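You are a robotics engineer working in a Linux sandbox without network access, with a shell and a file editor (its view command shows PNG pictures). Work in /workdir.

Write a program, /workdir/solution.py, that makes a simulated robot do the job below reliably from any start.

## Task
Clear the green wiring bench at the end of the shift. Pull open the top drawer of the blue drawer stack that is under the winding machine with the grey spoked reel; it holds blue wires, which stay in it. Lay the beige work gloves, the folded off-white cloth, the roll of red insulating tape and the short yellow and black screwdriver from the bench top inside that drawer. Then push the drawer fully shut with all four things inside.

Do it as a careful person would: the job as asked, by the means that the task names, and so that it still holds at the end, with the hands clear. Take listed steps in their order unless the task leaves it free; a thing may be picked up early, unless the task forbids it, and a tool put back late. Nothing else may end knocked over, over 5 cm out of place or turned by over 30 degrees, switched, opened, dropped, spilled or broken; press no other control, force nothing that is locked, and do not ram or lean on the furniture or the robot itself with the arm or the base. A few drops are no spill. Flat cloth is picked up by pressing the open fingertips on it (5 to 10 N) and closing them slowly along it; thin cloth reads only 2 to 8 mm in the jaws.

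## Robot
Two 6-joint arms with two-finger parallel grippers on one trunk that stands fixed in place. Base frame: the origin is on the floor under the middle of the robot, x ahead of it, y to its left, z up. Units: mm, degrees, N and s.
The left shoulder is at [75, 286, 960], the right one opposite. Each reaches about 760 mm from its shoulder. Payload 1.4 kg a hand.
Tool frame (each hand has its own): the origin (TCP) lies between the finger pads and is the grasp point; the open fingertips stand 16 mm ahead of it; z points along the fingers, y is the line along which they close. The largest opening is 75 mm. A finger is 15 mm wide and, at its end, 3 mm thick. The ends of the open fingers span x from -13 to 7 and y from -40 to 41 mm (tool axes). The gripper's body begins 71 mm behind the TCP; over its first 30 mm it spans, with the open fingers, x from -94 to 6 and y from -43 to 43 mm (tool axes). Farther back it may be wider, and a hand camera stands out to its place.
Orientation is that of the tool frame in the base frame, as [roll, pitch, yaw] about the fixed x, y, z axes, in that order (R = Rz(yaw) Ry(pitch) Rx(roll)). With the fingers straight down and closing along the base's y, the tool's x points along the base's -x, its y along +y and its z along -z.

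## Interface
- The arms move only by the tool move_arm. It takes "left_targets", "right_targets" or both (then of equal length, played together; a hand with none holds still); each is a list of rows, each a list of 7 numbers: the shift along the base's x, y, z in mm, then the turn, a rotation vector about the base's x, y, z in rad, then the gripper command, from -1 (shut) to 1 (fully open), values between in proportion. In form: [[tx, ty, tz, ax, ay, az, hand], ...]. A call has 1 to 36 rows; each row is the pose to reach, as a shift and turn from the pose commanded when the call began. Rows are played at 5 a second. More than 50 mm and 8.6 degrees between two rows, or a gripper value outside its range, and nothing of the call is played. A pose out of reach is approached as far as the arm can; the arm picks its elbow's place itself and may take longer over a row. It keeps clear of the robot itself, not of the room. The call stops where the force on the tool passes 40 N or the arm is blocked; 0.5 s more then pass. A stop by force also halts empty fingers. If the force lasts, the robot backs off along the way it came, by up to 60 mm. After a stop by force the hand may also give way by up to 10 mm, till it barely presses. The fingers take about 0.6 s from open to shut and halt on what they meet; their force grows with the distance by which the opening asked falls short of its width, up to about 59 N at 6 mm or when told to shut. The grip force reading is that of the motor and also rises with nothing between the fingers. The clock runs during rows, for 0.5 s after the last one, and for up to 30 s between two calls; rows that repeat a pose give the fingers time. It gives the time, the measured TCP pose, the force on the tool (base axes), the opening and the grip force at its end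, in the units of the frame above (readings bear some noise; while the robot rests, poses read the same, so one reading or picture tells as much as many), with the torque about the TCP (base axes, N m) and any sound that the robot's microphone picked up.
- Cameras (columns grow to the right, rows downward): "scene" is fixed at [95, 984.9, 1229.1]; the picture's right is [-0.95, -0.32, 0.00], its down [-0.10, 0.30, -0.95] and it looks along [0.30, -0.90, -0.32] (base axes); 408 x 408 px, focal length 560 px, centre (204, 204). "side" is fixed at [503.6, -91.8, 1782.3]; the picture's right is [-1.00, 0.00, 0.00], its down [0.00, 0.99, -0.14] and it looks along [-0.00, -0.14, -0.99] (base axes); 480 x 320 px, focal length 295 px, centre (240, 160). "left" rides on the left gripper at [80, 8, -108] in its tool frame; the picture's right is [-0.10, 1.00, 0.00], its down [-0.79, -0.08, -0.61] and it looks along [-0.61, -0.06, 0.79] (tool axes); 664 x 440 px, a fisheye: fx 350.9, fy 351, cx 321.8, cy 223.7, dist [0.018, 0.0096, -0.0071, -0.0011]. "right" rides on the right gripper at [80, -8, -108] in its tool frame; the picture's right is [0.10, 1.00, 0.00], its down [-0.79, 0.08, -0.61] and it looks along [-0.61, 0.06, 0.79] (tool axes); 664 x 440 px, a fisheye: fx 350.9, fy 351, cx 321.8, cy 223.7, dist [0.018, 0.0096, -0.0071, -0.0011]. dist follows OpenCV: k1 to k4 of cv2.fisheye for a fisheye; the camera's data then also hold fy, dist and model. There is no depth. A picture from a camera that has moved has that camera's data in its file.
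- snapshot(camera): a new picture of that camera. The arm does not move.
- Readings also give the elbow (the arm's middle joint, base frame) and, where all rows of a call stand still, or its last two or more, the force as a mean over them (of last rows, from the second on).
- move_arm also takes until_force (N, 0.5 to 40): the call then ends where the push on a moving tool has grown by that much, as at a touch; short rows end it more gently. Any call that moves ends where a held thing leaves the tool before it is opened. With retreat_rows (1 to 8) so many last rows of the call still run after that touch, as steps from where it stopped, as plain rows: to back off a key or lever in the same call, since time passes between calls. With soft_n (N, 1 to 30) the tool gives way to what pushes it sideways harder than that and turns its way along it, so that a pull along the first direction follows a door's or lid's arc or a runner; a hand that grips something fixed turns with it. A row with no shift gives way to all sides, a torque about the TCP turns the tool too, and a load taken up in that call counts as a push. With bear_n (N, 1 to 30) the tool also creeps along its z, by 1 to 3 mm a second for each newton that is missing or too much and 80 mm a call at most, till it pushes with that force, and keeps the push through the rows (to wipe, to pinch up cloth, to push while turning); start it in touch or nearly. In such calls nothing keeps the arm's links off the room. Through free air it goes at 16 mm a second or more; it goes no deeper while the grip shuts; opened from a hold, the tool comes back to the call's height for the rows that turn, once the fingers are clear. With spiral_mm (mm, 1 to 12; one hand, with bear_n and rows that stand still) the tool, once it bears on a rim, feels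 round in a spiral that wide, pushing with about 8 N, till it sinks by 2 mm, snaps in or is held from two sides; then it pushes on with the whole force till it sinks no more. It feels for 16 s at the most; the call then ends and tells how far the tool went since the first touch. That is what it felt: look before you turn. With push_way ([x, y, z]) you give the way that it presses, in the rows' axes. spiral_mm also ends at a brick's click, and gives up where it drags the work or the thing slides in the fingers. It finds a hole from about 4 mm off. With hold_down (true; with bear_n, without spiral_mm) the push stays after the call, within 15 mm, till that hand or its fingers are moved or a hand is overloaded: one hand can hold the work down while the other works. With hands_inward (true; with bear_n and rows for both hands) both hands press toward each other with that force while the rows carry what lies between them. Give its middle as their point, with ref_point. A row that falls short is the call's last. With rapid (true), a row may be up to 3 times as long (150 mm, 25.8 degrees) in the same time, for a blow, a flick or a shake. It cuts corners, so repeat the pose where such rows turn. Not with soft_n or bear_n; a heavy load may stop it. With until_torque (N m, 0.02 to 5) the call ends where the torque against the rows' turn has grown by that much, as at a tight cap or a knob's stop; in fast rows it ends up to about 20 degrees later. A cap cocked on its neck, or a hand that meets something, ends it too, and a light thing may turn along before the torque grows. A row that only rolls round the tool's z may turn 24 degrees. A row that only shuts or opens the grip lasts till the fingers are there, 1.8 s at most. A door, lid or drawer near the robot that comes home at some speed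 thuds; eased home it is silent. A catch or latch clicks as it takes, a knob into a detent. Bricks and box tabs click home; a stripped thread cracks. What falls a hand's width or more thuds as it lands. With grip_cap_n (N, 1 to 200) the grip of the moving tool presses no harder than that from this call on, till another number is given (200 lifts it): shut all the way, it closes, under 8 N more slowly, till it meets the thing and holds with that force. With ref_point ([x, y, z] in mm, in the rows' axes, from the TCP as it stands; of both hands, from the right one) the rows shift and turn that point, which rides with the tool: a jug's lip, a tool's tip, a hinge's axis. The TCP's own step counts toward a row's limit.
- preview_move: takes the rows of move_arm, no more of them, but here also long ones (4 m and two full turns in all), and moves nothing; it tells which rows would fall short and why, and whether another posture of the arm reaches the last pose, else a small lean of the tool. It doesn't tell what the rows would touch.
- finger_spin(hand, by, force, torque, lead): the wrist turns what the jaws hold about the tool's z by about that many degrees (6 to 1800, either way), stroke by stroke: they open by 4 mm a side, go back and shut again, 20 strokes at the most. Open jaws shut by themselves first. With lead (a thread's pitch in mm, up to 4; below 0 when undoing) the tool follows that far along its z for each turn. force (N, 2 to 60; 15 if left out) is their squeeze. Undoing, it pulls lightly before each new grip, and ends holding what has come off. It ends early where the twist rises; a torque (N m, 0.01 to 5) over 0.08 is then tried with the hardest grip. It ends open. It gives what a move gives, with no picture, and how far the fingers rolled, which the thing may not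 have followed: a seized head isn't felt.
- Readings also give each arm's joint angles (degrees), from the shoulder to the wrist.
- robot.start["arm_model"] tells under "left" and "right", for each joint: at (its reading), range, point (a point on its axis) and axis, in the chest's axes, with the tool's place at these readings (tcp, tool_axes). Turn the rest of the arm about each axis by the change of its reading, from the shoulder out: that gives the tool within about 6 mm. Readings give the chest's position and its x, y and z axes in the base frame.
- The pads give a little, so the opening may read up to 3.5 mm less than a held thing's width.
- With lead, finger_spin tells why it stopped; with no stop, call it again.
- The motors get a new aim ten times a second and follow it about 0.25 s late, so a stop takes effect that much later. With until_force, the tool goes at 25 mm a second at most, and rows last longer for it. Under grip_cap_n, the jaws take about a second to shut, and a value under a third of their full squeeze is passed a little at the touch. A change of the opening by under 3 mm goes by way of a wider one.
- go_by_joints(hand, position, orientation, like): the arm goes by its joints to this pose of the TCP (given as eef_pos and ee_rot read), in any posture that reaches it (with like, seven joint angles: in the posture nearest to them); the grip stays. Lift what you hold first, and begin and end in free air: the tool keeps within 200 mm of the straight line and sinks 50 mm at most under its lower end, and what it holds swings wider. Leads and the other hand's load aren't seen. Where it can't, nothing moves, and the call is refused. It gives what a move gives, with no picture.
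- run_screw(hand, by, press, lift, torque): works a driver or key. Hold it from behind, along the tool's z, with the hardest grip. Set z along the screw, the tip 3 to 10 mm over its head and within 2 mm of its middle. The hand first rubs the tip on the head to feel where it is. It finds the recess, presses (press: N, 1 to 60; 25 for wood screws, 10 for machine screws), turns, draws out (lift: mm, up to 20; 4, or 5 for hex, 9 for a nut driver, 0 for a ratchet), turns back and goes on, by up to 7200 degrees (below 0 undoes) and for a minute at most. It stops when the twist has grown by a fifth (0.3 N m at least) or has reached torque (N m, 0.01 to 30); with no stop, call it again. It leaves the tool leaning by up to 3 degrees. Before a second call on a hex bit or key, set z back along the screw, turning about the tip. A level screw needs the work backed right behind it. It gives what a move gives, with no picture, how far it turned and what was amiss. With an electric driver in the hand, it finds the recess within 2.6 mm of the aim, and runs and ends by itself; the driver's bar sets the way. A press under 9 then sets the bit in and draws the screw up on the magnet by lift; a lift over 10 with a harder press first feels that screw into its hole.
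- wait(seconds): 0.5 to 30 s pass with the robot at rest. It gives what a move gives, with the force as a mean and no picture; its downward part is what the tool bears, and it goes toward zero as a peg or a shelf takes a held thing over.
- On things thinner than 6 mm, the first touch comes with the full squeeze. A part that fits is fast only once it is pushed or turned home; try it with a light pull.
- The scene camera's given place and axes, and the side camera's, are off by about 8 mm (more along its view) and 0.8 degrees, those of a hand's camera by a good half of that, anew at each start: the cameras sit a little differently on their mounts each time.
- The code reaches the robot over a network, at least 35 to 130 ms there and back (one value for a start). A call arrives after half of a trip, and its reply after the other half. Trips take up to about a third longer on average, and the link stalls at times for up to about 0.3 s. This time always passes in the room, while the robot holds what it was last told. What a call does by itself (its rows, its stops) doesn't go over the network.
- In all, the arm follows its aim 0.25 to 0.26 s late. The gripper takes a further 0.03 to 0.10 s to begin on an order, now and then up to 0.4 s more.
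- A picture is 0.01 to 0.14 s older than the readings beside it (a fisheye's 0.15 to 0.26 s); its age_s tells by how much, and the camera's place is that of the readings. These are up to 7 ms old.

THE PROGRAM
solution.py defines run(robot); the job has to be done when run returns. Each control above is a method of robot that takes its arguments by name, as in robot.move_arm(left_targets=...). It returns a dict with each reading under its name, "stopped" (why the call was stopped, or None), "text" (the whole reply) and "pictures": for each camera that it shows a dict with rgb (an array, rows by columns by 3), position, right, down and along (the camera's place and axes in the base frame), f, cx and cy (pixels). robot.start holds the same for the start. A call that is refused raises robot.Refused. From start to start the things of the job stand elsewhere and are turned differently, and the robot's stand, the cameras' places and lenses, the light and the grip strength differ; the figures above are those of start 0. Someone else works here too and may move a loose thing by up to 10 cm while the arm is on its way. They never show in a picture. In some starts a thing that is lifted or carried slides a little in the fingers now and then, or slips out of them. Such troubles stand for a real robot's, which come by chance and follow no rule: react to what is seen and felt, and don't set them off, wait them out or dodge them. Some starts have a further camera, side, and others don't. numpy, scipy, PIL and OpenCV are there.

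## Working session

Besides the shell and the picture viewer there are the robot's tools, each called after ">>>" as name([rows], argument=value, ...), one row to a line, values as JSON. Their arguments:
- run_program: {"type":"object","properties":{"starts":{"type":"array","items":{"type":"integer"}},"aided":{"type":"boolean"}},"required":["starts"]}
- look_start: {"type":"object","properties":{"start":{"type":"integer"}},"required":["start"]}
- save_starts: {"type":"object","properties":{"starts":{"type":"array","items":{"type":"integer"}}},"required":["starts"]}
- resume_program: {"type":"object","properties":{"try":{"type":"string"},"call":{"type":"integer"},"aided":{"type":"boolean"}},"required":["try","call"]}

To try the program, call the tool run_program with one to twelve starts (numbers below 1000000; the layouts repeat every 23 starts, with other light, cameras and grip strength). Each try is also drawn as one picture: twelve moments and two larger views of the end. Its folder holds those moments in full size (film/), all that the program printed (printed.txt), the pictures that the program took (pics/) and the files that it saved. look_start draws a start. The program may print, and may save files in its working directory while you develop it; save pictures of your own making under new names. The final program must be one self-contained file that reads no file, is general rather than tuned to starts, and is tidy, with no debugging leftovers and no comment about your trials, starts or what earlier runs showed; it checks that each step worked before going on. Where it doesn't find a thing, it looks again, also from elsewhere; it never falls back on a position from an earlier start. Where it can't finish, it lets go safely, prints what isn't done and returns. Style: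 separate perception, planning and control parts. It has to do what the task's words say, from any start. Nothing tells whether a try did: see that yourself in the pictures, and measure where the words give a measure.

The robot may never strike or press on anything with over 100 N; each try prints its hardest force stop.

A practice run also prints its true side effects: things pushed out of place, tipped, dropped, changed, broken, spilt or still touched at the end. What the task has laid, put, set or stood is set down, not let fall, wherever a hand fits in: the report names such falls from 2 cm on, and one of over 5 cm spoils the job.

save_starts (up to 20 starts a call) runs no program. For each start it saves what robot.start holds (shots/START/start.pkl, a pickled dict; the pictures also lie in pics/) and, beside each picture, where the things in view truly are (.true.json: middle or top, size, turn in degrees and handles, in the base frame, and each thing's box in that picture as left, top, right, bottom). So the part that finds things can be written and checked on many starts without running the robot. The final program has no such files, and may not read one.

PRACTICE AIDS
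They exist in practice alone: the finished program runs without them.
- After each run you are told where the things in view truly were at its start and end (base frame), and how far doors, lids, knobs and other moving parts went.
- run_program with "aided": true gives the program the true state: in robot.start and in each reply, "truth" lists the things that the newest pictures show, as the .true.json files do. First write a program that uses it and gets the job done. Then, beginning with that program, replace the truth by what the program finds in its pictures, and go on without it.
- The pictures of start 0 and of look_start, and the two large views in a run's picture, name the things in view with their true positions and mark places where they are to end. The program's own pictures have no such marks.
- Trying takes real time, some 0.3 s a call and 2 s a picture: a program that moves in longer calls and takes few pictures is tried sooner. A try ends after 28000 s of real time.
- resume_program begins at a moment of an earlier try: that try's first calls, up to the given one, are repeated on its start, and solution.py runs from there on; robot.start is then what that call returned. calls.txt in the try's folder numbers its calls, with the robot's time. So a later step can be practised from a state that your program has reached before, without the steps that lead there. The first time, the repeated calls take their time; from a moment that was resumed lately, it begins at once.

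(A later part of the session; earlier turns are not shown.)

View /workdir/runs/056_start296/film.png

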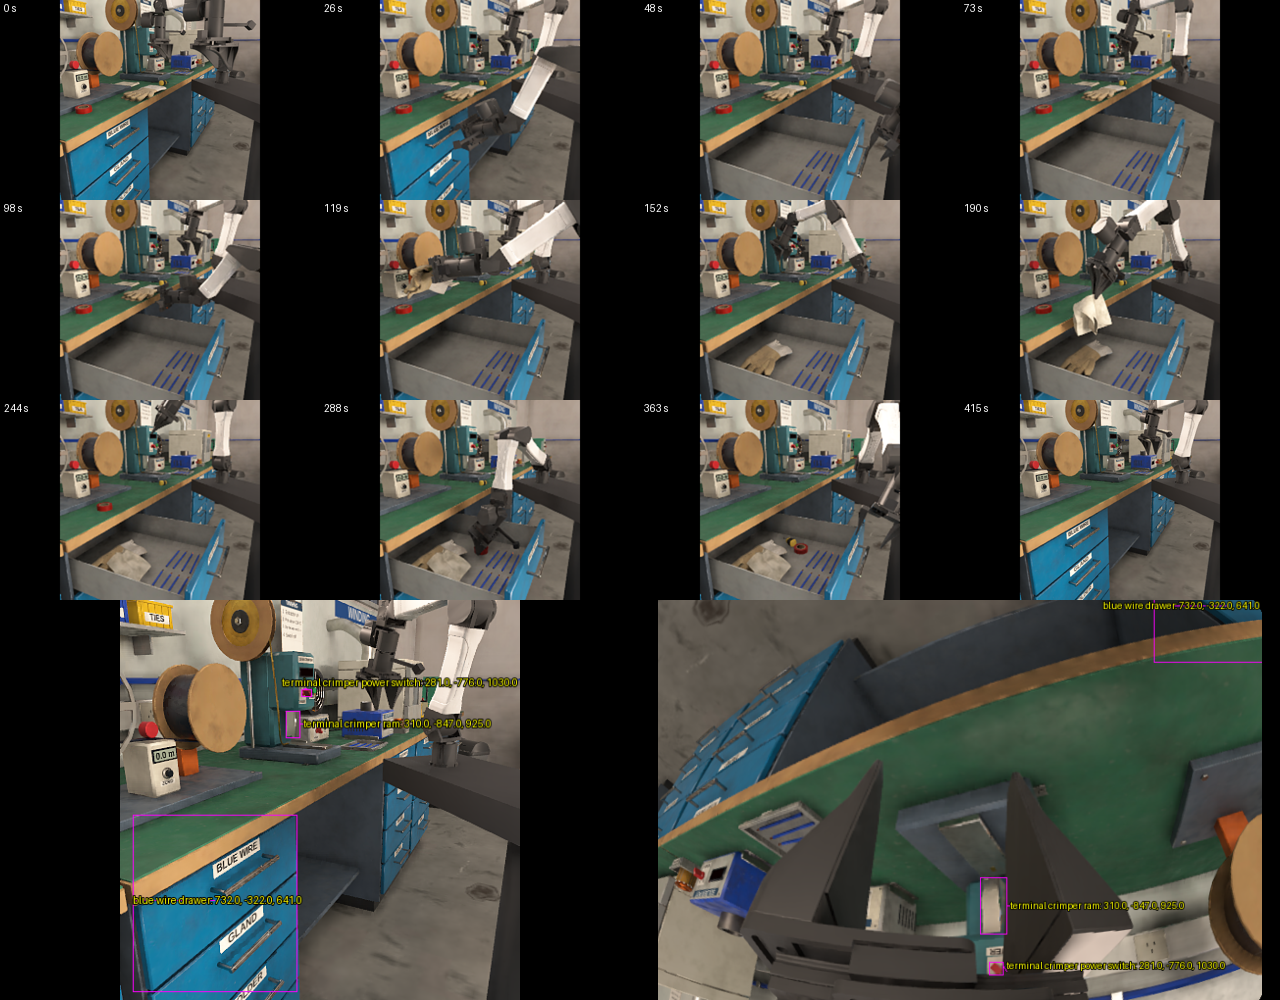

